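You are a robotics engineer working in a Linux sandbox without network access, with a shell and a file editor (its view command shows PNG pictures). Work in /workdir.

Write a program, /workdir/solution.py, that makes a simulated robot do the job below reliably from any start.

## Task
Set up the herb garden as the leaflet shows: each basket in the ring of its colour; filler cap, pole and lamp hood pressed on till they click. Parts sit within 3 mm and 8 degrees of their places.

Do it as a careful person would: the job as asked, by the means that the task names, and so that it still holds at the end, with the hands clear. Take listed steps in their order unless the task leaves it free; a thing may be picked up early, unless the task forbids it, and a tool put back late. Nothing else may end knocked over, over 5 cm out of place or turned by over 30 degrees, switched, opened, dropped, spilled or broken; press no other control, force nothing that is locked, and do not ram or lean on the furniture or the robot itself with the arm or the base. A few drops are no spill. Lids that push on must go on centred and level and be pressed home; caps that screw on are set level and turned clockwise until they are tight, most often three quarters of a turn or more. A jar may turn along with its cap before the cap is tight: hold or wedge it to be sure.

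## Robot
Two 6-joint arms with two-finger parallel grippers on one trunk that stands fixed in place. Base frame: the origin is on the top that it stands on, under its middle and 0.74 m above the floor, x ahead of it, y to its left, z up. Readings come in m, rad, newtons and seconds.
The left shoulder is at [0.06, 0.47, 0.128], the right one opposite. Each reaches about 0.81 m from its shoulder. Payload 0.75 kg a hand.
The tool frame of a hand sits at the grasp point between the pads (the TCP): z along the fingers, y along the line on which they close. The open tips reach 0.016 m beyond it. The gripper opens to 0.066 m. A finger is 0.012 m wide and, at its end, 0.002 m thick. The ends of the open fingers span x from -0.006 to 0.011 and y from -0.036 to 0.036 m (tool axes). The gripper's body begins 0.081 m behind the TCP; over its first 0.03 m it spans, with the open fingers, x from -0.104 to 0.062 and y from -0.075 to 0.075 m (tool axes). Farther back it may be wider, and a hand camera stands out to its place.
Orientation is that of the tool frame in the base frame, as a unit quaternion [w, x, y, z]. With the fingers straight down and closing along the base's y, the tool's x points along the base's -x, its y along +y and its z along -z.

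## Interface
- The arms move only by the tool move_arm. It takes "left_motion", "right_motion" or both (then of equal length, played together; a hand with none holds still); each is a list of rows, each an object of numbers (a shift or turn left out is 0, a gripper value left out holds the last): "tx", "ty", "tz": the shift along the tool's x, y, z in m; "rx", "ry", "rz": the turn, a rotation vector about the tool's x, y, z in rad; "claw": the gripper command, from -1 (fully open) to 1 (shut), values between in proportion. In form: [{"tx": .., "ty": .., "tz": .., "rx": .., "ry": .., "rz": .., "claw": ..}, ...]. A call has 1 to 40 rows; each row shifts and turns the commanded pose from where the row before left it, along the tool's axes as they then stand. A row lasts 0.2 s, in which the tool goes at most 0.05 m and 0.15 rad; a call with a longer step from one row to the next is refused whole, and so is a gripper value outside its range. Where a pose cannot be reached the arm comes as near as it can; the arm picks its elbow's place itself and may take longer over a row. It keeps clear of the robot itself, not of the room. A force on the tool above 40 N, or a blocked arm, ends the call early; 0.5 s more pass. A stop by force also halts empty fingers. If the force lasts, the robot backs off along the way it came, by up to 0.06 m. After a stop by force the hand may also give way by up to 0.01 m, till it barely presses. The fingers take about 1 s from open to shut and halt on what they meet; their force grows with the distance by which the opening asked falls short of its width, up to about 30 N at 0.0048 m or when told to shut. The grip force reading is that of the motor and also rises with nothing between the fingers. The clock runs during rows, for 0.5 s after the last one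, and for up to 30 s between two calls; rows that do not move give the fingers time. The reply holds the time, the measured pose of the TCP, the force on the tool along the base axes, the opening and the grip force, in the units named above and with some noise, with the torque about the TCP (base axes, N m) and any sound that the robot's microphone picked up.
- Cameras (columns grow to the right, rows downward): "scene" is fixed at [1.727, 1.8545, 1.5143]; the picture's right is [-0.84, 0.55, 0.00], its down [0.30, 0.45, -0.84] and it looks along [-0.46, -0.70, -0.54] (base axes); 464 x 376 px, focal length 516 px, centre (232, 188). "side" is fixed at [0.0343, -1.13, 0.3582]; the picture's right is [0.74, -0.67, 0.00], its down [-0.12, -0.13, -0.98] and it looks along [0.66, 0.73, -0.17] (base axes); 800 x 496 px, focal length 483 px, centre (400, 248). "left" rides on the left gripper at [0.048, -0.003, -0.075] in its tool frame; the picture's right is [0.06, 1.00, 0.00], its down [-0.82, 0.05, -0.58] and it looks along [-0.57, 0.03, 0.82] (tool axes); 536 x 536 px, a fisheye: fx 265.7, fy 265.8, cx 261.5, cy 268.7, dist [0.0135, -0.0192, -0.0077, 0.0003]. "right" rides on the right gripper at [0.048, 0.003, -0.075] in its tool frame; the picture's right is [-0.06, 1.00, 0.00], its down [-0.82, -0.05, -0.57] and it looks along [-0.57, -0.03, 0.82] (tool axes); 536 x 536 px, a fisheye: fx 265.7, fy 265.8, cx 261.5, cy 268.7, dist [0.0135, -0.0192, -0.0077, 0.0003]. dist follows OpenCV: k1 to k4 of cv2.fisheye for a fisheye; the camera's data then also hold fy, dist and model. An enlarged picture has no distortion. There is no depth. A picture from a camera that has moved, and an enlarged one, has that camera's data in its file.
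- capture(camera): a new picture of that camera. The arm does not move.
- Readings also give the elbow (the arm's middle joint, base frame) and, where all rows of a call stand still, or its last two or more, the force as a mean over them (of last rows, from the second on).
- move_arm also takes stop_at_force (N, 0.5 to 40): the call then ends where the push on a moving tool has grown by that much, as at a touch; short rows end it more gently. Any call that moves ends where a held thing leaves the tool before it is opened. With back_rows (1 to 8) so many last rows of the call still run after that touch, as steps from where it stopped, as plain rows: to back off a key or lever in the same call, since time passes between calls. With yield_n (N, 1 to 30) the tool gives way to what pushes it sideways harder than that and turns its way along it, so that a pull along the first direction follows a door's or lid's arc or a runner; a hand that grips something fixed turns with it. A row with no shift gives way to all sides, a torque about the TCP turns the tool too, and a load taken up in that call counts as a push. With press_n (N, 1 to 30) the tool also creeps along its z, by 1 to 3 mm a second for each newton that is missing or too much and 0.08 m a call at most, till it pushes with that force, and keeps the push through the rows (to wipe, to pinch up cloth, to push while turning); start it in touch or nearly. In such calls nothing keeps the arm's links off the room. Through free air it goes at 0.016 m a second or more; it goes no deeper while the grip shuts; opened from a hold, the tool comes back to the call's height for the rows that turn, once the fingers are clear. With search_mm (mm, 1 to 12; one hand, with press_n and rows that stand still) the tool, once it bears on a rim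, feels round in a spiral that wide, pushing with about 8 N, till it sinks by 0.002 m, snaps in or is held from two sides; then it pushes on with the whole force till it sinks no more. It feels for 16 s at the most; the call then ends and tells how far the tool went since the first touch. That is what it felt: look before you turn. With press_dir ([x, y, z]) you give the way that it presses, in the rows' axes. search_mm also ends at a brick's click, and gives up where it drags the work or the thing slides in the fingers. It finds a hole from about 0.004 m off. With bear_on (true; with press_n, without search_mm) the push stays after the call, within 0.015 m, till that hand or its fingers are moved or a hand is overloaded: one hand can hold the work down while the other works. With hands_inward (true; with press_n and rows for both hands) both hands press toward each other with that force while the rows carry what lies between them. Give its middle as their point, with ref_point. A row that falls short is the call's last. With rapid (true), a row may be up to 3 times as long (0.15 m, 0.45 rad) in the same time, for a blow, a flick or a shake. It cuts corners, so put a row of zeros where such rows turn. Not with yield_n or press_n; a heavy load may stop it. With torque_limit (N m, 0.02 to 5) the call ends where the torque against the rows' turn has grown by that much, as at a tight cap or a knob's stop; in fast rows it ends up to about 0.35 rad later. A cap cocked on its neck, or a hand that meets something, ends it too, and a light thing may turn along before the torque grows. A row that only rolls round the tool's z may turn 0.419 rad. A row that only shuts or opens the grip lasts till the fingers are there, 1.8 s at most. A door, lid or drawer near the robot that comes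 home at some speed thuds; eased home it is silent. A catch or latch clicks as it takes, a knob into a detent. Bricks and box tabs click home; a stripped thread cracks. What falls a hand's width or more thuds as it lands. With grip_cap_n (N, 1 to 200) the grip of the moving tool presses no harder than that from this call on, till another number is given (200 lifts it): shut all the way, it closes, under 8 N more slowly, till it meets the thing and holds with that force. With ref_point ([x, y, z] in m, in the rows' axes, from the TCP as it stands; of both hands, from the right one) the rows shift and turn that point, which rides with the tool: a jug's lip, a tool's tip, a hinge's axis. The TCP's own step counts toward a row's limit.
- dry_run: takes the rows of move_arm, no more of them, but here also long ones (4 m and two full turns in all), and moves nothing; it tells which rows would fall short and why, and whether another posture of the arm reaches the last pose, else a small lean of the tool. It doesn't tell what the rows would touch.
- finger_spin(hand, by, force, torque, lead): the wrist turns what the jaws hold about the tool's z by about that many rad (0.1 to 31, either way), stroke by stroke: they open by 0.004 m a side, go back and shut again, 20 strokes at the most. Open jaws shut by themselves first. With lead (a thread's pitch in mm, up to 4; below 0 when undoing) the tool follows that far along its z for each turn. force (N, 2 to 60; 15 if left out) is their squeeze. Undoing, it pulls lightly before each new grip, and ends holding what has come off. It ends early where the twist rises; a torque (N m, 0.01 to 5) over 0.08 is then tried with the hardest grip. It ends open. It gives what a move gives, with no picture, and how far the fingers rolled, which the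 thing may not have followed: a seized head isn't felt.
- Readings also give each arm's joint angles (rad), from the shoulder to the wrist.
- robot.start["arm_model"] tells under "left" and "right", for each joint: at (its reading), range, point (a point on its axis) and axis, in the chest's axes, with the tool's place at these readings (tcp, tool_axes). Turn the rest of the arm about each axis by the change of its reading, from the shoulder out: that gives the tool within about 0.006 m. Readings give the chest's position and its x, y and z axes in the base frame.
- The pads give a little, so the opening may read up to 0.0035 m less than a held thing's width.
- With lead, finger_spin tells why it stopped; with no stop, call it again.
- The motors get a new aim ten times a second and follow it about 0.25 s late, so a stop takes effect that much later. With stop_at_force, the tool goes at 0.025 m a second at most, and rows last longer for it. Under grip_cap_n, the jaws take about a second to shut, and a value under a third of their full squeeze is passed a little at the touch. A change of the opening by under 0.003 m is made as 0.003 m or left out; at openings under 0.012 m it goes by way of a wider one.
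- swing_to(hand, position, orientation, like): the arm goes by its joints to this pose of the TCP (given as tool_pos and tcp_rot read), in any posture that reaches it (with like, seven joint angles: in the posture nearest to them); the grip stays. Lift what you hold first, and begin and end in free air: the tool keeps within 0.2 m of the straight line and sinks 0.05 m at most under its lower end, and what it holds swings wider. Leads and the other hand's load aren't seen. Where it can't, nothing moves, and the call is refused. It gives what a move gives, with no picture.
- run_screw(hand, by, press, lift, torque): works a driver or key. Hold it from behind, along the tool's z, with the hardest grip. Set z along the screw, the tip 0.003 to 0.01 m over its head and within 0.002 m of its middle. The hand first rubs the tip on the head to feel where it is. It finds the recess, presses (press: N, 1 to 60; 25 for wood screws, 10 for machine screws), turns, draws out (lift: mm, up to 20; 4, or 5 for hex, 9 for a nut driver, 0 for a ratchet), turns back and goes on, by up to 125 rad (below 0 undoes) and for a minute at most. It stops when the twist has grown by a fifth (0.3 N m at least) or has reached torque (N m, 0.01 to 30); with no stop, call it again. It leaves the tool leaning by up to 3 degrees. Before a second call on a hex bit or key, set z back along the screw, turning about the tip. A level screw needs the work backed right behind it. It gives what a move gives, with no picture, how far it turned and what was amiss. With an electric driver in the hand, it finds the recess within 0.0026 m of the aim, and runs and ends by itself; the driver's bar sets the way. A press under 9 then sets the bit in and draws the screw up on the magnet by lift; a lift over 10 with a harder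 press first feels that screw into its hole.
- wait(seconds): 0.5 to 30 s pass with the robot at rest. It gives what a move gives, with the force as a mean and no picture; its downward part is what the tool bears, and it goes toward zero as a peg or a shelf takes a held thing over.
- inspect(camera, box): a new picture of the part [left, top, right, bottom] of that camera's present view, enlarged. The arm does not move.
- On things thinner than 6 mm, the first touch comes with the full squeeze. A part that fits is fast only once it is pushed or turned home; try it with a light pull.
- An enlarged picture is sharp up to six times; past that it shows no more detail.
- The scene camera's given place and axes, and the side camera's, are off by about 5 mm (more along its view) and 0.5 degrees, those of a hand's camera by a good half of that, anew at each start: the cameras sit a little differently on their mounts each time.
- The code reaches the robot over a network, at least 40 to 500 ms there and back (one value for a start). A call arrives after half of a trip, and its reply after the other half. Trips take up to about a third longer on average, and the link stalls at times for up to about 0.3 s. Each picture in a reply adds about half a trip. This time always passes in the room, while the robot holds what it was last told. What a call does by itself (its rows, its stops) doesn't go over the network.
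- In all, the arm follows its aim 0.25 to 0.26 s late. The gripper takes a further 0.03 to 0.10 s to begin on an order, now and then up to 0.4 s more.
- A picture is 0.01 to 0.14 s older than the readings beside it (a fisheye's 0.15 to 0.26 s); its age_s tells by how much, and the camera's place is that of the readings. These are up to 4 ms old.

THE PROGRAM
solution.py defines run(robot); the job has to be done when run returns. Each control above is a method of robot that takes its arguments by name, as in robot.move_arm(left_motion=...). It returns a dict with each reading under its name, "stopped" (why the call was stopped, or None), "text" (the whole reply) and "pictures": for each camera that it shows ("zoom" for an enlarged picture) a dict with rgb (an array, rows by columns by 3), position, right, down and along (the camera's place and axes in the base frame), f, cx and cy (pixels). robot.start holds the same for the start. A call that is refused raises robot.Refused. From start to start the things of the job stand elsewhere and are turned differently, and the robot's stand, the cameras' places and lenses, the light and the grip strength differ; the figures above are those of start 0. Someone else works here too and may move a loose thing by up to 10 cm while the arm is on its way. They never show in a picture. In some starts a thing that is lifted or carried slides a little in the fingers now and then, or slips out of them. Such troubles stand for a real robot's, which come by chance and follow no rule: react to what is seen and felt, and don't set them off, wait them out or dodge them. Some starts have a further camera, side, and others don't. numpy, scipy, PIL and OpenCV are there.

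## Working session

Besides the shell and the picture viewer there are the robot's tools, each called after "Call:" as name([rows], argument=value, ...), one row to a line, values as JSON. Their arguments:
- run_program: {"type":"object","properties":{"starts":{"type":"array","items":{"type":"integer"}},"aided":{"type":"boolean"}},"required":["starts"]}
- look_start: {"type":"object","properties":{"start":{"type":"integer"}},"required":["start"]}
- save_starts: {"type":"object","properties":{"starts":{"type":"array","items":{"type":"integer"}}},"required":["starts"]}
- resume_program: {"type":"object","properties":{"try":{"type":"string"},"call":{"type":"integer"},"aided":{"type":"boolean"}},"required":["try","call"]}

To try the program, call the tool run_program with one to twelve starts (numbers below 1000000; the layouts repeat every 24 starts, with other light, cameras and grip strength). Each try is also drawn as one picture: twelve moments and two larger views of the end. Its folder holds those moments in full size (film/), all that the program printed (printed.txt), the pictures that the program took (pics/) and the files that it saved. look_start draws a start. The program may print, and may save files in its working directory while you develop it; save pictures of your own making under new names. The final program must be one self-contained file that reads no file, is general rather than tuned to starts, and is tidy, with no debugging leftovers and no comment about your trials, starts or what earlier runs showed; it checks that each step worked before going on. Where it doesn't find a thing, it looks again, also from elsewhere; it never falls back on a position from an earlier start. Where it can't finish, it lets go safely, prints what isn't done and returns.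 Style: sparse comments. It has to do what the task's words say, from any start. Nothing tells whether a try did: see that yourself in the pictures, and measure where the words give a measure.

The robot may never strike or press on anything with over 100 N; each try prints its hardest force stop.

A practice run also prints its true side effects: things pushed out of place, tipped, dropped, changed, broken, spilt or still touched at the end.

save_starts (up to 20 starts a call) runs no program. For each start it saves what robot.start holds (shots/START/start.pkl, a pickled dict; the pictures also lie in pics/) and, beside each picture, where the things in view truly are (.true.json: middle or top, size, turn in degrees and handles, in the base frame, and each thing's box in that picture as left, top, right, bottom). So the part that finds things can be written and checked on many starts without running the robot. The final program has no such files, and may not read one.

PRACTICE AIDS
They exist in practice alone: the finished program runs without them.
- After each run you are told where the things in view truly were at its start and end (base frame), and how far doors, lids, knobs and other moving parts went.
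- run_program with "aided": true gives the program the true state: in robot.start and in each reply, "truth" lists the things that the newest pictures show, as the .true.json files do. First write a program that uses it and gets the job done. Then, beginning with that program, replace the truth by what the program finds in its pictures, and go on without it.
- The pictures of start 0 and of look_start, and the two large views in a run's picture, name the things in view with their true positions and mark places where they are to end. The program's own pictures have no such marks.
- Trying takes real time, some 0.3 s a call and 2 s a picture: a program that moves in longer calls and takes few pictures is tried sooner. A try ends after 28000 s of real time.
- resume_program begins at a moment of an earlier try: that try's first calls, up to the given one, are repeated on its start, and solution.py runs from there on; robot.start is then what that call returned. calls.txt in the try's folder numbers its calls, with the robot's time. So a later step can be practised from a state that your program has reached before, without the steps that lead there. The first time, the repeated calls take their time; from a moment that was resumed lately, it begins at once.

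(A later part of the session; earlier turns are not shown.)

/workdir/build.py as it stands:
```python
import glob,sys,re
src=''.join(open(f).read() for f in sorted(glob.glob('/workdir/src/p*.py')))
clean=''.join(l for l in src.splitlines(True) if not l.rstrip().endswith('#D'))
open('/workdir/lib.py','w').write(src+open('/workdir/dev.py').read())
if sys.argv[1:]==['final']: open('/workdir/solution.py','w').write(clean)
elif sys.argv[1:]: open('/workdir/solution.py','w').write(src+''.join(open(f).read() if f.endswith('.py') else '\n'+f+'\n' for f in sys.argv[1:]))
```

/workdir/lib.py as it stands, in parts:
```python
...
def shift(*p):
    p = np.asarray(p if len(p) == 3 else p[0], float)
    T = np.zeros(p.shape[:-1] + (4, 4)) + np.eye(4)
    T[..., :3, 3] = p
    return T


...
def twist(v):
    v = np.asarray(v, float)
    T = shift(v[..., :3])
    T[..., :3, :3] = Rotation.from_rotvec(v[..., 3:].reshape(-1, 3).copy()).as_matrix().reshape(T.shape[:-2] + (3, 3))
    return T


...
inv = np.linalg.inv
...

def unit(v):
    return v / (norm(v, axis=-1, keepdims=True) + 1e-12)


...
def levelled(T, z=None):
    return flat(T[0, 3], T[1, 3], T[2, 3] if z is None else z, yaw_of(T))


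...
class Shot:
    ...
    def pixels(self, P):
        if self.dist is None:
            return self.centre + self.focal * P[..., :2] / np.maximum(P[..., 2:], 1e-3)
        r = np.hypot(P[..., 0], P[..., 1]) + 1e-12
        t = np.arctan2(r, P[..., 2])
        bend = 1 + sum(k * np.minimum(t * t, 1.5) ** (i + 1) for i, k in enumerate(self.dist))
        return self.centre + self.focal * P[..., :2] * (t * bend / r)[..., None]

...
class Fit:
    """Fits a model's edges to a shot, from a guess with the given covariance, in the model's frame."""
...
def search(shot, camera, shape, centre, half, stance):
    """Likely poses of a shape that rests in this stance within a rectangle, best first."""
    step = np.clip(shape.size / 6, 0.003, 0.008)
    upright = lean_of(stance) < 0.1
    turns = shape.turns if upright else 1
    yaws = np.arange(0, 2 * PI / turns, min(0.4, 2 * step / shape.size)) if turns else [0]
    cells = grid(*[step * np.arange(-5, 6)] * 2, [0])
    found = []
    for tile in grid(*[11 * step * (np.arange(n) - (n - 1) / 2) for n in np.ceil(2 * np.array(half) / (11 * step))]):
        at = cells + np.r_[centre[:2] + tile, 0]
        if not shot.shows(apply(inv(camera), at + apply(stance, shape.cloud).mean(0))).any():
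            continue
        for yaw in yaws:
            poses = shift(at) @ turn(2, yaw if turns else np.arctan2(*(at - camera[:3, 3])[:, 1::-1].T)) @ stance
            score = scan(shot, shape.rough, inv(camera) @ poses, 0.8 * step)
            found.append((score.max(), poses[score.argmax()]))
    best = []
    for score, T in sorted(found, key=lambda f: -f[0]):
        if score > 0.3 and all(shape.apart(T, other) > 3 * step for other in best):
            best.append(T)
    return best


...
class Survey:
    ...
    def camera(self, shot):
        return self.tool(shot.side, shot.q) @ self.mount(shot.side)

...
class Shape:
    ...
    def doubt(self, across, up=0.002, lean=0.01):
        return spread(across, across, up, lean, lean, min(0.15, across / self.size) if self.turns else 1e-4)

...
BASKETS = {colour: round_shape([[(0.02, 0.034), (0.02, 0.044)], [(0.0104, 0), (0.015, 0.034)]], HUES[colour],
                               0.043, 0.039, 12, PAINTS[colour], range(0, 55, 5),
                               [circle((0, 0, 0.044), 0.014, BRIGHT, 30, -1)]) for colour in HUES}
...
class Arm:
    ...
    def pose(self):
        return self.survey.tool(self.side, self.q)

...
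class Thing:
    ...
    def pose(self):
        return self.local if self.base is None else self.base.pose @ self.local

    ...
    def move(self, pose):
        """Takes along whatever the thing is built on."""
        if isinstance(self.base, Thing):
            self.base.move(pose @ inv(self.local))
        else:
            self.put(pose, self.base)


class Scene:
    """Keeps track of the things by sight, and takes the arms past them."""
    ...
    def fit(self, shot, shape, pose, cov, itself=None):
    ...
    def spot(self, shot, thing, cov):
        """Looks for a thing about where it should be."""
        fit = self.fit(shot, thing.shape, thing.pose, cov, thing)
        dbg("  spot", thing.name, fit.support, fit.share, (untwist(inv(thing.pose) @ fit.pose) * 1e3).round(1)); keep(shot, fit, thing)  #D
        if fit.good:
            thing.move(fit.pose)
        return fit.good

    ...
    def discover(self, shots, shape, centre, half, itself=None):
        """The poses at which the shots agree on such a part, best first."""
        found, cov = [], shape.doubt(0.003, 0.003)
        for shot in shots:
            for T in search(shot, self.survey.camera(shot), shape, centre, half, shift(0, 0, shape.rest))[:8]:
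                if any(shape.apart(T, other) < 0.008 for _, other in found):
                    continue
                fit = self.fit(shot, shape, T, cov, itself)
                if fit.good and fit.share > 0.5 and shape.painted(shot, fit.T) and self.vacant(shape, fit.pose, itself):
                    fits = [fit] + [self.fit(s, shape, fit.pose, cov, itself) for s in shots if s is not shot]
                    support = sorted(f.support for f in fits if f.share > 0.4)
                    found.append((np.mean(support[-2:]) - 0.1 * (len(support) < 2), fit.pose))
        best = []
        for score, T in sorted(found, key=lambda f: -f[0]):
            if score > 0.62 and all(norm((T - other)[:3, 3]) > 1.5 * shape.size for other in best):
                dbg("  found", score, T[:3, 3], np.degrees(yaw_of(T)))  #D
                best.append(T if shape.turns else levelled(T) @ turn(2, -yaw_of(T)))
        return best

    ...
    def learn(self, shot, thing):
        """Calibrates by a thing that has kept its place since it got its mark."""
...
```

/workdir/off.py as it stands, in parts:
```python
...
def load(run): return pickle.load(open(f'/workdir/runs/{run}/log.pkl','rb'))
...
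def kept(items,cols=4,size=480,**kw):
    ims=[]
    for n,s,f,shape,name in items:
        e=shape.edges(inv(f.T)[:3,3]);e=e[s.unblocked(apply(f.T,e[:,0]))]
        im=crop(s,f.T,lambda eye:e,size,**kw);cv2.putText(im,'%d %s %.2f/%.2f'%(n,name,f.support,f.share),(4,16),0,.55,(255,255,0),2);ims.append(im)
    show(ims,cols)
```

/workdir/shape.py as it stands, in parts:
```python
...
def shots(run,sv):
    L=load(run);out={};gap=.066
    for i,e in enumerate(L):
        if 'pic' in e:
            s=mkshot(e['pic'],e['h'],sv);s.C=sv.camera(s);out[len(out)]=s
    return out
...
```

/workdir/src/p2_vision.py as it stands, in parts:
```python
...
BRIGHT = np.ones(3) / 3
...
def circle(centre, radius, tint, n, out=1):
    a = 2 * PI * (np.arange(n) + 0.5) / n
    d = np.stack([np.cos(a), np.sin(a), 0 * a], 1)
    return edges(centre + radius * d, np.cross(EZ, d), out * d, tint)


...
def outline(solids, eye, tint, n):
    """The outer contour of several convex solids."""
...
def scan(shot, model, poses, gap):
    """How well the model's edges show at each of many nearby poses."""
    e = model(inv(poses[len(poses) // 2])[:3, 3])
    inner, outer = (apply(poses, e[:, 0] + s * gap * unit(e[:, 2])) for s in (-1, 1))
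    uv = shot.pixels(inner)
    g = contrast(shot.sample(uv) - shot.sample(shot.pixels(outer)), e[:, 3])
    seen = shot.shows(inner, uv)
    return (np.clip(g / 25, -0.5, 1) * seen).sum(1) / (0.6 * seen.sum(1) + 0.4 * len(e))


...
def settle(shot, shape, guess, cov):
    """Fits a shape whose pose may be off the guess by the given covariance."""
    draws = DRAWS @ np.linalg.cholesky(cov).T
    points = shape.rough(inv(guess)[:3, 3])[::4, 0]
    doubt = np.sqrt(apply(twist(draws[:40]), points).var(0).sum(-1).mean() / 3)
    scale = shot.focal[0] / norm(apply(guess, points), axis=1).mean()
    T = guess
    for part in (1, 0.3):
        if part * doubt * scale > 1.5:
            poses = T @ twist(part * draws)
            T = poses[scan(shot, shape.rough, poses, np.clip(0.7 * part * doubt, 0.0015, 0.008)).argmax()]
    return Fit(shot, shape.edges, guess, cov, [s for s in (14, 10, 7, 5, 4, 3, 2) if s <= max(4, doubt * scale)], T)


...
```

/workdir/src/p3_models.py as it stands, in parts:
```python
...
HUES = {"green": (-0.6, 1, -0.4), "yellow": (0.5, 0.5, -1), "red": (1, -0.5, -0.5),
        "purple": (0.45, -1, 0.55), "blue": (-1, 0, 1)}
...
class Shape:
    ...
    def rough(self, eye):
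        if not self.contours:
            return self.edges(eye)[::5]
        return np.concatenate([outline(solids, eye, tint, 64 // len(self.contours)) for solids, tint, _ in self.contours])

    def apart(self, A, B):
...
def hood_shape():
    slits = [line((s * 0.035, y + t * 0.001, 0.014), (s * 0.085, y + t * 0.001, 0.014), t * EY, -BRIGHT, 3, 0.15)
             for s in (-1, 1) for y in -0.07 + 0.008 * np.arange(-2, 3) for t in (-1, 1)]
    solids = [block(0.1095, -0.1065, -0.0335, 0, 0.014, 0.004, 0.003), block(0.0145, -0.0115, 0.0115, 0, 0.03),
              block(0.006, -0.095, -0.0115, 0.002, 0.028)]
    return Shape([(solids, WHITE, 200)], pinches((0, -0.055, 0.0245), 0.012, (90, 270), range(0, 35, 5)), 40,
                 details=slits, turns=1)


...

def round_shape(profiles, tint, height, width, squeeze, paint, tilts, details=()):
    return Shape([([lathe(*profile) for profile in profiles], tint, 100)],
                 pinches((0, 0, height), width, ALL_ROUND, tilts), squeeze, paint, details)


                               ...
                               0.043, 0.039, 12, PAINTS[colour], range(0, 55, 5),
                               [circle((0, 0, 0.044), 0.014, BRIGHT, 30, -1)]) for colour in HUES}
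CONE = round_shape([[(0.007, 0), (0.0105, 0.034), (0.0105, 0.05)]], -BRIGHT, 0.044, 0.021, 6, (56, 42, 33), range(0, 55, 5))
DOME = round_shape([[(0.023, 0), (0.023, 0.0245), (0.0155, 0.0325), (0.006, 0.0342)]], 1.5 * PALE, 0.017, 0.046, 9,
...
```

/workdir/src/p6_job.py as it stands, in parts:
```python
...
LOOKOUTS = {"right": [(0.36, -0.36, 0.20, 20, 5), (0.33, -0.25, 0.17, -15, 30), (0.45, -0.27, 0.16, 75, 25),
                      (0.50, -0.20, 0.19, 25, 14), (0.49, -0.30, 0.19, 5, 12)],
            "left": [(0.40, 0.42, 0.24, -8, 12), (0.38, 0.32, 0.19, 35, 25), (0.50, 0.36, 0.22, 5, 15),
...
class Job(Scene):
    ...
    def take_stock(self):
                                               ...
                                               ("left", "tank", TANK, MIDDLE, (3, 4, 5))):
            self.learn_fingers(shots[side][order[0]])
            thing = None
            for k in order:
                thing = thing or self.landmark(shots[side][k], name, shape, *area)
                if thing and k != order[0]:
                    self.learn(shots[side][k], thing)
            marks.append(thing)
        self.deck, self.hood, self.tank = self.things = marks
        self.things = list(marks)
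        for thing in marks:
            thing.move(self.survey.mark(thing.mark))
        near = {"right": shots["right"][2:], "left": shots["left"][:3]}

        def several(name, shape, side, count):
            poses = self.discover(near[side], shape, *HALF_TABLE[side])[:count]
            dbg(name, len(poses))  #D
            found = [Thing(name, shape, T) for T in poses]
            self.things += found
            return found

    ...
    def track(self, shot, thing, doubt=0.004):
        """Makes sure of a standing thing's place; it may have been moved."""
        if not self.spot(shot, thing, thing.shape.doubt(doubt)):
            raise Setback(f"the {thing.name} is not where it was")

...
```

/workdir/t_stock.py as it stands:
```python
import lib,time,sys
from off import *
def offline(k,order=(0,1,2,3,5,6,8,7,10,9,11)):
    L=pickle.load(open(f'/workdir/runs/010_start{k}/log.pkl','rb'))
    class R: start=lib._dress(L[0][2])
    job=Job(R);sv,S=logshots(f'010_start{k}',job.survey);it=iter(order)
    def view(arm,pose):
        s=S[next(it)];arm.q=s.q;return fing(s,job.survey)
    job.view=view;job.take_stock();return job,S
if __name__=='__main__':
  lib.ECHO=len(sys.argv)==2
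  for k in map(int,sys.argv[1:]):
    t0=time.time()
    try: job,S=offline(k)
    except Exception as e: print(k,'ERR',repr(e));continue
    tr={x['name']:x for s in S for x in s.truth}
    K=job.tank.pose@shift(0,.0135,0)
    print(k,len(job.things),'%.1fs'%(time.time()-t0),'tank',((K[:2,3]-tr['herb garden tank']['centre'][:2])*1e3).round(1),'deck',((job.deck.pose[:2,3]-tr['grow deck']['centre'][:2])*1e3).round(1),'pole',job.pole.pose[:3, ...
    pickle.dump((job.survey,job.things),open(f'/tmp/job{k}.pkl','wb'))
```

View /tmp/m.png

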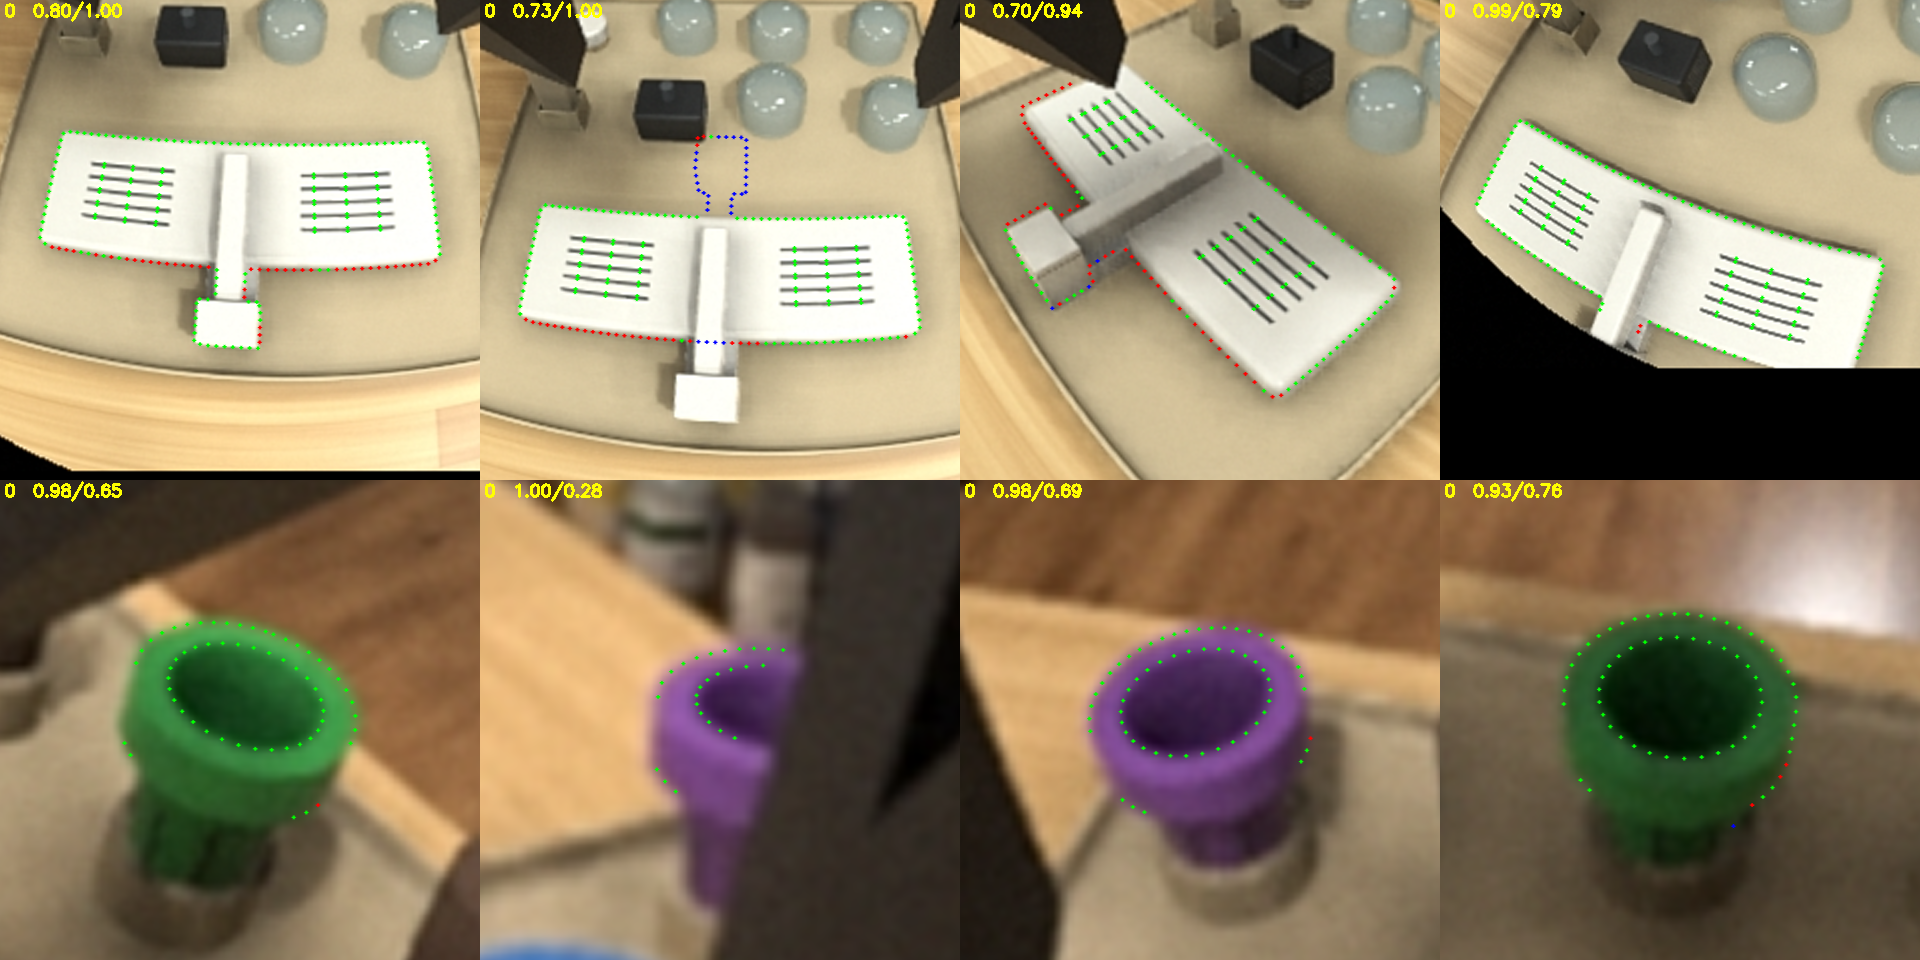

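```bash
cd /workdir && cat > /tmp/a.py <<'E'
import sys;sys.path.insert(0,'/workdir')
from t_stock import *
old=Scene.discover
def disc(self,shots,shape,c,h,itself=None):
    if shape is BASKETS['blue']:
        for s in shots:
            b=search(s,self.survey.camera(s),shape,c,h,shift(0,0,.004));print(len(b),[ (T[:2,3].round(3).tolist(),round(self.fit(s,shape,T,shape.doubt(.003,.003)).support,2)) for T in b[:8]])
    return old(self,shots,shape,c,h,itself)
Scene.discover=disc
try: offline(3)
except Exception as e: print(e)
E
python3 /tmp/a.py; python3 -c "
import json,glob
t=json.load(open(glob.glob('/workdir/shots/3/pics/*scene.true.json')[0]));t=t['things'] if isinstance(t,dict) else t
print([(x['name'],x['centre']) for x in t if 'basket' in x['name']])"
```

```text
30 [([0.557, -0.155], np.float64(0.32)), ([0.63, -0.215], np.float64(0.98)), ([0.397, -0.195], np.float64(0.28)), ([0.63, -0.098], np.float64(1.0)), ([0.577, -0.138], np.float64(0.31)), ([0.373, -0.175], np.float64(0.18)), ([0.45, -0.122], np.float64(0.18)), ([0.46, -0.198], np.float64(0.09))]
31 [([0.553, -0.158], np.float64(0.4)), ([0.63, -0.098], np.float64(0.98)), ([0.627, -0.218], np.float64(0.93)), ([0.427, -0.178], np.float64(0.1)), ([0.417, -0.108], np.float64(0.15)), ([0.467, -0.178], np.float64(0.08)), ([0.46, -0.122], np.float64(0.16)), ([0.46, -0.328], np.float64(0.18))]
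31 [([0.633, -0.215], np.float64(1.0)), ([0.37, -0.172], np.float64(0.16)), ([0.45, -0.122], np.float64(0.29)), ([0.387, -0.192], np.float64(0.37)), ([0.353, -0.132], np.float64(0.28)), ([0.413, -0.198], np.float64(0.15)), ([0.4, -0.132], np.float64(0.16)), ([0.353, -0.195], np.float64(0.17))]
list index out of range
[('green seed basket', [0.628, -0.222, 0.026]), ('yellow seed basket', [0.552, -0.279, 0.026]), ('red seed basket', [0.626, -0.338, 0.026]), ('purple seed basket', [0.629, -0.106, 0.026]), ('blue seed basket', [0.553, -0.163, 0.026])]
```

```bash
cd /workdir && cat > /tmp/a.py <<'E'
import sys;sys.path.insert(0,'/workdir')
from t_stock import *
old=Scene.discover;K=[]
def disc(self,shots,shape,c,h,itself=None):
    if shape is BASKETS['blue']:
        for s in shots[:2]:
            T=search(s,self.survey.camera(s),shape,c,h,shift(0,0,.004))[0];f=self.fit(s,shape,T,shape.doubt(.003,.003));K.append((0,copy.copy(s),f,shape,''));print(f.pose[:3,3],len(s.blockers))
            f=Fit(s,shape.edges,inv(self.survey.camera(s))@T,shape.doubt(.003,.003));K.append((0,copy.copy(s),f,shape,''))
    return old(self,shots,shape,c,h,itself)
Scene.discover=disc
try: offline(3)
except Exception as e: print(e)
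kept(K,size=400)
E
python3 /tmp/a.py
```

```text
[ 0.5547 -0.1547  0.0042] 4
[ 0.5543 -0.1576  0.0059] 2
list index out of range
```

View /tmp/m.png

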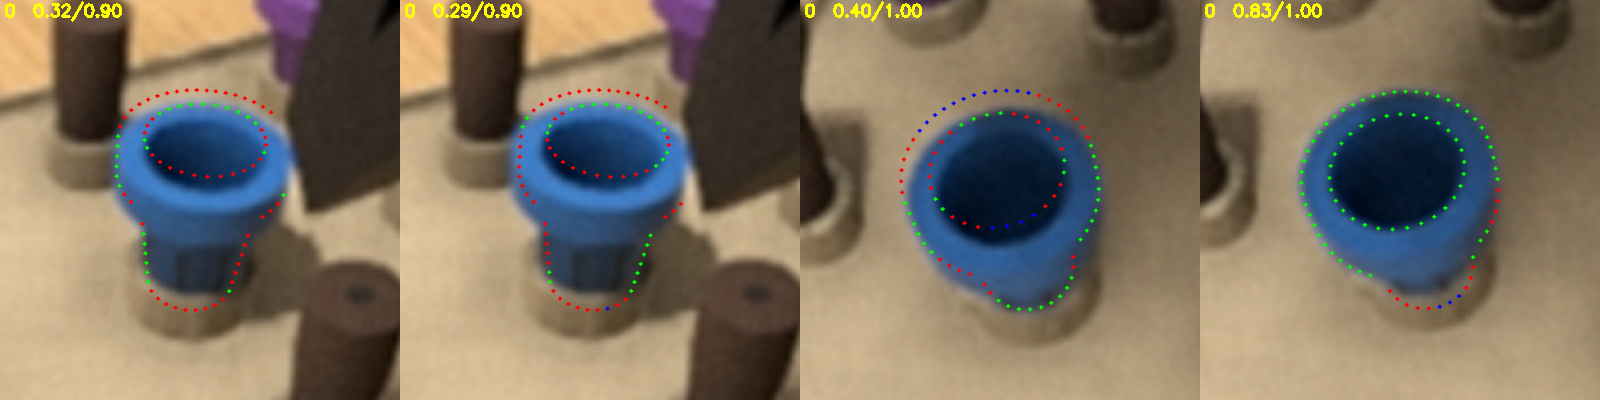

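```bash
cd /workdir && python3 - <<'E'
p='src/p3_models.py';s=open(p).read()
s=s.replace('''        return np.concatenate([outline(solids, eye, tint, 64 // len(self.contours)) for solids, tint, _ in self.contours])
''','''        e = np.concatenate([outline(solids, eye, tint, 80 // len(self.contours)) for solids, tint, _ in self.contours])
        return e[e[:, 0, 2] > self.shade]
''')
s=s.replace("def round_shape(profiles, tint, height, width, squeeze, paint, tilts, details=()):","def round_shape(profiles, tint, height, width, squeeze, paint, tilts, **more):")
s=s.replace("squeeze, paint, details)","squeeze, paint, **more)")
s=s.replace("[circle((0, 0, 0.044), 0.014, BRIGHT, 30, -1)]) for","details=[circle((0, 0, 0.044), 0.014, HUES[colour], 30, -1)], shade=0.014) for")
s=s.replace("(56, 42, 33), range(0, 55, 5))","(56, 42, 33), range(0, 55, 5),\n                   shade=0.014)")
s=s.replace("details=slits, turns=1)","details=slits, shade=0.005, turns=1)")
open(p,'w').write(s)
p='src/p2_vision.py';s=open(p).read()
s=s.replace("(np.clip(g / 25, -0.5, 1) * seen)","(np.maximum(np.tanh(g / 25), -0.5) * seen)")
s=s.replace('''            poses = T @ twist(part * draws)
            T = poses[scan(shot, shape.rough, poses, np.clip(0.7 * part * doubt, 0.0015, 0.008)).argmax()]
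''','''            score = scan(shot, shape.rough, T @ twist(part * draws), np.clip(0.7 * part * doubt, 0.0015, 0.008))
            T = T @ twist(part * np.average(draws, 0, np.exp(60 * (score - score.max()))))
''')
s=s.replace("if s <= max(4, doubt * scale)]","if s <= max(5, doubt * scale)]")
open(p,'w').write(s)
E
python3 build.py; python3 t_stock.py 3; python3 t_stock.py 0 2 4 5 6 7 8
```

```text
   0   fingers 0.944
   0   landmark deck [(np.float64(0.99), 0.64), (np.float64(0.46), 0.88), (np.float64(0.99), 0.64), (np.float64(0.99), 0.64)]
   0   learn deck 0.996 1 2.43
   0   learn deck 1 0.982 0.881
   0   learn deck 1 0.865 0.604
   0   learn deck 1 0.947 0.108
   0   fingers 0.963
   0   landmark hood [(np.float64(1.0), 1.0), (np.float64(0.89), 1.0), (np.float64(0.41), 0.85), (np.float64(0.41), 0.99)]
   0   learn hood 0.983 0.901 5.08
   0   learn hood 1 0.832 6.6
   0   fingers 0.991
   0   landmark tank [(np.float64(0.99), 0.89), (np.float64(0.36), 0.7), (np.float64(0.32), 0.85), (np.float64(0.25), 0.75)]
   0   learn tank 0.961 0.872 1.76
   0   learn tank 0.963 0.67 1.06
   0   found 0.91 [ 0.63   -0.2157  0.0012] 31.4
   0 green basket 1
   0   found 0.979 [ 0.5516 -0.2747  0.0025] 27.5
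   0 yellow basket 1
   0   found 0.968 [ 0.6274 -0.3339  0.0022] 1.93
   0 red basket 1
   0   found 0.869 [ 0.6285 -0.1013  0.0026] 36.3
   0 purple basket 1
   0   found 0.927 [ 0.5525 -0.1583  0.0031] 55.9
   0 blue basket 1
   0   found 1 [ 0.5519 -0.1025  0.0044] 62.3
   0   found 1 [ 0.5505 -0.3333  0.003 ] 2.8
   0   found 0.993 [ 0.6272 -0.2755  0.0027] 17.6
   0   found 0.971 [ 0.5522 -0.2163  0.0023] 44.3
   0   found 0.871 [ 0.6271 -0.1603  0.003 ] 22.6
   0   found 0.812 [ 0.6149 -0.2801  0.0119] 17.5
   0 cone 5
   0   found 1 [0.5406 0.4751 0.0019] 88.2
   0 pump 1
   0   found 0.975 [ 0.5522  0.4091 -0.0011] -3.43
   0   found 0.96 [0.6242 0.4712 0.002 ] 9.68
   0   found 0.95 [ 0.617   0.4039 -0.0041] 18
   0   found 0.945 [0.5355 0.3283 0.0017] -24.4
   0   found 0.895 [0.6103 0.327  0.0036] -18.8
   0 dome 5
   0   found 0.768 [0.5383 0.5451 0.0042] 84.6
   0 pole 1
   0   found 0.905 [0.6179 0.548  0.0037] 43.5
   0   found 0.65 [0.3064 0.2018 0.0043] -98
   0 cap 1
3 21 39.9s tank [1.1 1.6] deck [-2.4  2.5] pole [0.538 0.545 0.004] 85.0 cap [0.618 0.548 0.004]
0 21 35.8s tank [ -8.2 -11.4] deck [  5.6 -14.1] pole [0.52  0.507 0.006] 83.0 cap [ 0.615  0.525 -0.005]
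2 21 36.0s tank [15.3  7. ] deck [6.3 3.3] pole [0.544 0.526 0.003] 92.0 cap [0.62  0.531 0.004]
4 21 36.7s tank [-2.5 -5.8] deck [-12.4  10.1] pole [0.54  0.539 0.004] 84.0 cap [ 0.633  0.55  -0.006]
5 21 36.2s tank [-11.4  -9.6] deck [  0.1 -10.9] pole [0.514 0.494 0.004] 87.0 cap [0.595 0.5   0.002]
6 21 38.4s tank [ 9. 10.] deck [-0.   0.5] pole [0.537 0.528 0.004] 84.0 cap [0.614 0.526 0.003]
7 21 40.2s tank [3.  5.5] deck [0.5 2.7] pole [0.516 0.53  0.005] 90.0 cap [ 0.608  0.554 -0.005]
8 21 40.7s tank [5.1 6. ] deck [-8.1 -2.7] pole [0.52  0.535 0.005] 90.0 cap [ 0.607  0.549 -0.005]
```

```bash
cd /workdir && python3 - <<'E'
p='src/p6_job.py';s=open(p).read()
s=s.replace("(0.50, -0.20, 0.19, 25, 14), (0.49, -0.30, 0.19, 5, 12)],","(0.50, -0.20, 0.19, 25, 14), (0.49, -0.30, 0.19, 5, 12), (0.42, -0.08, 0.20, 60, 30)],")
s=s.replace('''        self.deck, self.hood, self.tank = self.things = marks
        self.things = list(marks)
''','''        self.deck, self.hood, self.tank = marks
        self.things = list(marks)
        self.learn(shots["right"][5], self.tank)
''')
s=s.replace('shots["right"][2:]','shots["right"][2:5]')
s=s.replace('''        if not self.spot(shot, thing, thing.shape.doubt(doubt)):''','''        if thing.base is None:
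            thing.move(levelled(thing.pose, thing.shape.rest))
        if not self.spot(shot, thing, thing.shape.doubt(doubt)):''')
open(p,'w').write(s)
E
sed -i 's/order=(0,1,2,3,5,6,8,7,10,9,11)/order=(0,1,2,3,5,4,6,8,7,10,9,11)/' t_stock.py; python3 build.py; python3 -m cProfile -s tottime t_stock.py 3 3 | head -30
```

```text
3 21 55.4s tank [0.3 0.4] deck [-0.8  0.3] pole [0.537 0.542 0.005] 84.0 cap [0.62  0.548 0.002]
3 21 54.9s tank [0.3 0.4] deck [-0.8  0.3] pole [0.537 0.542 0.005] 84.0 cap [0.62  0.548 0.002]
         113046643 function calls (113029608 primitive calls) in 110.986 seconds

   Ordered by: internal time

   ncalls  tottime  percall  cumtime  percall filename:lineno(function)
    80362   11.820    0.000   16.706    0.000 lib.py:255(pixels)
  1163911   11.138    0.000   11.138    0.000 {method 'reduce' of 'numpy.ufunc' objects}
  1506588    8.937    0.000   42.253    0.000 lib.py:543(apart)
  1615266    8.197    0.000   10.363    0.000 lib.py:60(apply)
  3589522    7.332    0.000   19.013    0.000 _linalg.py:2623(norm)
  1593056    6.218    0.000   13.887    0.000 _linalg.py:557(inv)
   401810    4.301    0.000    4.301    0.000 lib.py:260(<genexpr>)
  1506708    3.501    0.000    3.501    0.000 lib.py:72(yaw_of)
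    61434    2.866    0.000    2.866    0.000 {remap}
   151816    1.813    0.000    5.869    0.000 numeric.py:1556(cross)
  1142022    1.794    0.000    2.831    0.000 numeric.py:1420(normalize_axis_tuple)
    32492    1.752    0.000   18.469    0.001 lib.py:205(outline)
  3013377    1.751    0.000    1.751    0.000 {method 'dot' of 'numpy.ndarray' objects}
    37894    1.626    0.000    7.576    0.000 lib.py:268(shows)
    28342    1.591    0.000    8.013    0.000 lib.py:308(contrast)
  3013416    1.334    0.000    1.334    0.000 {method 'ravel' of 'numpy.ndarray' objects}
    41000    1.318    0.000    1.318    0.000 _methods.py:98(_clip)
    50582    1.318    0.000   11.054    0.000 lib.py:194(rim)
  6249044    1.197    0.000    1.749    0.000 _linalg.py:187(isComplexType)
  1613136    1.181    0.000    2.438    0.000 _linalg.py:207(_commonType)
   151650    1.167    0.000    1.590    0.000 numeric.py:1219(roll)
   450499    1.152    0.000    3.554    0.000 lib.py:64(unit)
 11594795    1.130    0.000    1.130    0.000 {built-in method builtins.issubclass}
```

```bash
cd /workdir && python3 - <<'E'
p='src/p2_vision.py';s=open(p).read()
s=s.replace("if score > 0.3 and all(shape.apart","if score > 0.3 and len(best) < 8 and all(shape.apart")
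s=s.replace('''        bend = 1 + sum(k * np.minimum(t * t, 1.5) ** (i + 1) for i, k in enumerate(self.dist))
''','''        bend = np.polyval(np.r_[self.dist[::-1], 1], np.minimum(t * t, 1.5))
''')
s=s.replace('''def unit(v):''','''def unit(v):''')
open(p,'w').write(s)
p='src/p5_scene.py';s=open(p).read()
s=s.replace("shift(0, 0, shape.rest))[:8]:","shift(0, 0, shape.rest)):")
open(p,'w').write(s)
E
python3 build.py dev.py; python3 t_stock.py 3 4
```

```text
3 21 26.2s tank [0.3 0.4] deck [-0.8  0.3] pole [0.537 0.542 0.005] 84.0 cap [0.62  0.548 0.002]
4 21 27.7s tank [-0.8 -3. ] deck [-4.2 -1.2] pole [0.539 0.542 0.004] 84.0 cap [ 0.63   0.552 -0.005]
```

Call:
run_program(starts=[0,5,11], aided=true)

```text
start 0: the program ran to its end; ended at 179 s after 91 calls; force stops 0; side effects: herb pump is still touched; picture: runs/011_start0/film.png
truly, at the start (base frame, m): herb garden tank middle [0.483, 0.097, 0.038], turned 138.0 degrees; water pump middle [0.5, 0.461, 0.025], turned -176.0 degrees; grow deck middle [0.422, -0.233, 0.018], turned 94.0 degrees; green seed basket middle [0.626, -0.22, 0.026], turned 94.0 degrees; peat cone middle [0.63, -0.277, 0.029], turned 94.0 degrees; sprouting dome middle [0.612, 0.309, 0.021], turned 92.0 degrees; yellow seed basket middle [0.555, -0.282, 0.026], turned 94.0 degrees; peat cone middle [0.583, -0.164, 0.029], turned -58.0 degrees; sprouting dome middle [0.609, 0.384, 0.021], turned 92.0 degrees; red seed basket middle [0.633, -0.335, 0.026], turned 94.0 degrees; peat cone middle [0.559, -0.34, 0.029], turned 94.0 degrees; sprouting dome middle [0.607, 0.459, 0.021], turned 92.0 degrees; purple seed basket middle [0.619, -0.104, 0.026], turned 94.0 degrees; peat cone middle [0.519,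 -0.237, 0.029], turned 109.0 degrees; sprouting dome middle [0.537, 0.307, 0.021], turned 92.0 degrees; blue seed basket middle [0.514, -0.172, 0.026], turned -57.0 degrees
truly, at the end (base frame, m): herb garden tank middle [0.46, 0.116, 0.038], turned 1.0 degrees; water pump middle [0.459, 0.103, 0.038], turned -178.0 degrees; grow deck middle [0.422, -0.233, 0.018], turned 94.0 degrees; green seed basket middle [0.626, -0.22, 0.026], turned 94.0 degrees; peat cone middle [0.63, -0.277, 0.029], turned 94.0 degrees; sprouting dome middle [0.618, 0.317, 0.021], turned 93.0 degrees; yellow seed basket middle [0.555, -0.282, 0.026], turned 94.0 degrees; peat cone middle [0.583, -0.164, 0.029], turned -58.0 degrees; sprouting dome middle [0.614, 0.392, 0.021], turned 93.0 degrees; red seed basket middle [0.633, -0.335, 0.026], turned 94.0 degrees; peat cone middle [0.559, -0.34, 0.029], turned 94.0 degrees; sprouting dome middle [0.61, 0.467, 0.021], turned 93.0 degrees; purple seed basket middle [0.619, -0.104, 0.026], turned 94.0 degrees; peat cone middle [0.519, -0.237, 0.029], turned 109.0 degrees; sprouting dome middle [0.543, 0.313, 0.021], turned 93.0 degrees; blue seed basket middle [0.514, -0.172, 0.026], turned -57.0 degrees
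 self.pump, Seat(tank, shift(0, 0, 0.003), 0.009, 0.001, (0, 180)))
    ~~~~~~~~~~~~^^^^^^^^^^^^^^^^^^^^^^^^^^^^^^^^^^^^^^^^^^^^^^^^^^^^^^^^^^^^^^^^^^^^^^^^^
  File "solution.py", line 1207, in install
    self.place(arm, seat, yaw)
    ~~~~~~~~~~^^^^^^^^^^^^^^^^
  File "solution.py", line 1182, in place
    self.track(shot, seat.base, 0.005 if height > seat.drop else 0.002)
    ~~~~~~~~~~^^^^^^^^^^^^^^^^^^^^^^^^^^^^^^^^^^^^^^^^^^^^^^^^^^^^^^^^^
  File "solution.py", line 1073, in track
    raise Setback(f"the {thing.name} is not where it was")
<run_path>.Setback: the tank is not where it was

cpu 29 calls 92

start 5: the program ran to its end; ended at 81 s after 41 calls; force stops 0; side effects: none; picture: runs/011_start5/film.png
truly, at the start (base frame, m): herb garden tank middle [0.478, 0.076, 0.038], turned -8.0 degrees; water pump middle [0.527, 0.431, 0.025], turned 93.0 degrees; grow deck middle [0.405, -0.235, 0.018], turned 95.0 degrees; green seed basket middle [0.61, -0.219, 0.026], turned 95.0 degrees; peat cone middle [0.614, -0.277, 0.029], turned 95.0 degrees; sprouting dome middle [0.621, 0.303, 0.021], turned 179.0 degrees; yellow seed basket middle [0.512, -0.285, 0.026], turned -82.0 degrees; peat cone middle [0.636, -0.164, 0.029], turned -126.0 degrees; sprouting dome middle [0.606, 0.366, 0.021], turned 93.0 degrees; red seed basket middle [0.619, -0.335, 0.026], turned 95.0 degrees; peat cone middle [0.544, -0.341, 0.029], turned 95.0 degrees; sprouting dome middle [0.602, 0.44, 0.021], turned 93.0 degrees; purple seed basket middle [0.601, -0.103, 0.026], turned 95.0 degrees; peat cone middle [0.535, -0.225, 0.029], turned 95.0 degrees; sprouting dome middle [0.536, 0.286, 0.021], turned 93.0 degrees; blue seed basket middle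 [0.561, -0.162, 0.026], turned -173.0 degrees
truly, at the end (base frame, m): herb garden tank middle [0.439, 0.155, 0.038], turned -9.0 degrees; water pump middle [0.527, 0.431, 0.025], turned 93.0 degrees; grow deck middle [0.405, -0.235, 0.018], turned 95.0 degrees; green seed basket middle [0.61, -0.219, 0.026], turned 95.0 degrees; peat cone middle [0.614, -0.277, 0.029], turned 95.0 degrees; sprouting dome middle [0.621, 0.303, 0.021], turned 179.0 degrees; yellow seed basket middle [0.512, -0.285, 0.026], turned -82.0 degrees; peat cone middle [0.636, -0.164, 0.029], turned -126.0 degrees; sprouting dome middle [0.606, 0.366, 0.021], turned 93.0 degrees; red seed basket middle [0.619, -0.335, 0.026], turned 95.0 degrees; peat cone middle [0.544, -0.341, 0.029], turned 95.0 degrees; sprouting dome middle [0.602, 0.44, 0.021], turned 93.0 degrees; purple seed basket middle [0.601, -0.103, 0.026], turned 95.0 degrees; peat cone middle [0.535, -0.225, 0.029], turned 95.0 degrees; sprouting dome middle [0.536, 0.286, 0.021], turned 93.0 degrees; blue seed basket middle [0.561, -0.162, 0.026], turned -173.0 degrees
un
    _main(LOG)
    ~~~~~^^^^^
  File "solution.py", line 1228, in run
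    Job(robot).work()
    ~~~~~~~~~~~~~~~^^
  File "solution.py", line 1213, in work
    self.drag_tank(flat(0.46, 0.1, 0))
    ~~~~~~~~~~~~~~^^^^^^^^^^^^^^^^^^^^
  File "solution.py", line 1121, in drag_tank
    self.grasp(arm, tank, k)
    ~~~~~~~~~~^^^^^^^^^^^^^^
  File "solution.py", line 1078, in grasp
    self.track(arm.look(), thing)
    ~~~~~~~~~~^^^^^^^^^^^^^^^^^^^
  File "solution.py", line 1073, in track
    raise Setback(f"the {thing.name} is not where it was")
<run_path>.Setback: the tank is not where it was

cpu 27 calls 42

start 11: the program ran to its end; ended at 280 s after 162 calls; force stops 0; side effects: herb deck is still touched; picture: runs/011_start11/film.png
truly, at the start (base frame, m): herb garden tank middle [0.475, 0.072, 0.038], turned 171.0 degrees; water pump middle [0.499, 0.486, 0.025], turned -162.0 degrees; grow deck middle [0.412, -0.217, 0.018], turned 90.0 degrees; green seed basket middle [0.617, -0.217, 0.026], turned 90.0 degrees; peat cone middle [0.617, -0.275, 0.029], turned 90.0 degrees; sprouting dome middle [0.604, 0.323, 0.021], turned 90.0 degrees; yellow seed basket middle [0.542, -0.275, 0.026], turned 90.0 degrees; peat cone middle [0.617, -0.159, 0.029], turned 90.0 degrees; sprouting dome middle [0.604, 0.398, 0.021], turned 90.0 degrees; red seed basket middle [0.617, -0.333, 0.026], turned 90.0 degrees; peat cone middle [0.542, -0.333, 0.029], turned 90.0 degrees; sprouting dome middle [0.603, 0.473, 0.021], turned 90.0 degrees; purple seed basket middle [0.617, -0.101, 0.026], turned 90.0 degrees; peat cone middle [0.542, -0.217, 0.029], turned 90.0 degrees; sprouting dome middle [0.529, 0.322, 0.021], turned 90.0 degrees; blue seed basket middle [0.542, -0.159, 0.026], turned 90.0 degrees
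truly, at the end (base frame, m): herb garden tank middle [0.451, 0.038, 0.038], turned 2.0 degrees; water pump middle [0.451, 0.025, 0.025], turned -178.0 degrees; grow deck middle [0.451, 0.024, 0.12], turned 2.0 degrees; green seed basket middle [0.617, -0.217, 0.026], turned 90.0 degrees; peat cone middle [0.617, -0.275, 0.029], turned 90.0 degrees; sprouting dome middle [0.604, 0.323, 0.021], turned 90.0 degrees; yellow seed basket middle [0.542, -0.275, 0.026], turned 90.0 degrees; peat cone middle [0.617, -0.159, 0.029], turned 90.0 degrees; sprouting dome middle [0.604, 0.398, 0.021], turned 90.0 degrees; red seed basket middle [0.617, -0.333, 0.026], turned 90.0 degrees; peat cone middle [0.542, -0.333, 0.029], turned 90.0 degrees; sprouting dome middle [0.603, 0.473, 0.021], turned 90.0 degrees; purple seed basket middle [0.617, -0.101, 0.026], turned 90.0 degrees; peat cone middle [0.542, -0.217, 0.029], turned 90.0 degrees; sprouting dome middle [0.529, 0.322, 0.021], turned 90.0 degrees; blue seed basket middle [0.542, -0.159, 0.026], turned 90.0 degrees
 work
    self.install(right, deck, Seat(tank, shift(0, 0, 0.079), 0.012, 0.001))
    ~~~~~~~~~~~~^^^^^^^^^^^^^^^^^^^^^^^^^^^^^^^^^^^^^^^^^^^^^^^^^^^^^^^^^^^
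  File "solution.py", line 1207, in install
    self.place(arm, seat, yaw)
    ~~~~~~~~~~^^^^^^^^^^^^^^^^
  File "solution.py", line 1182, in place
    self.track(shot, seat.base, 0.005 if height > seat.drop else 0.002)
    ~~~~~~~~~~^^^^^^^^^^^^^^^^^^^^^^^^^^^^^^^^^^^^^^^^^^^^^^^^^^^^^^^^^
  File "solution.py", line 1073, in track
    raise Setback(f"the {thing.name} is not where it was")
<run_path>.Setback: the tank is not where it was

cpu 30 calls 163
```

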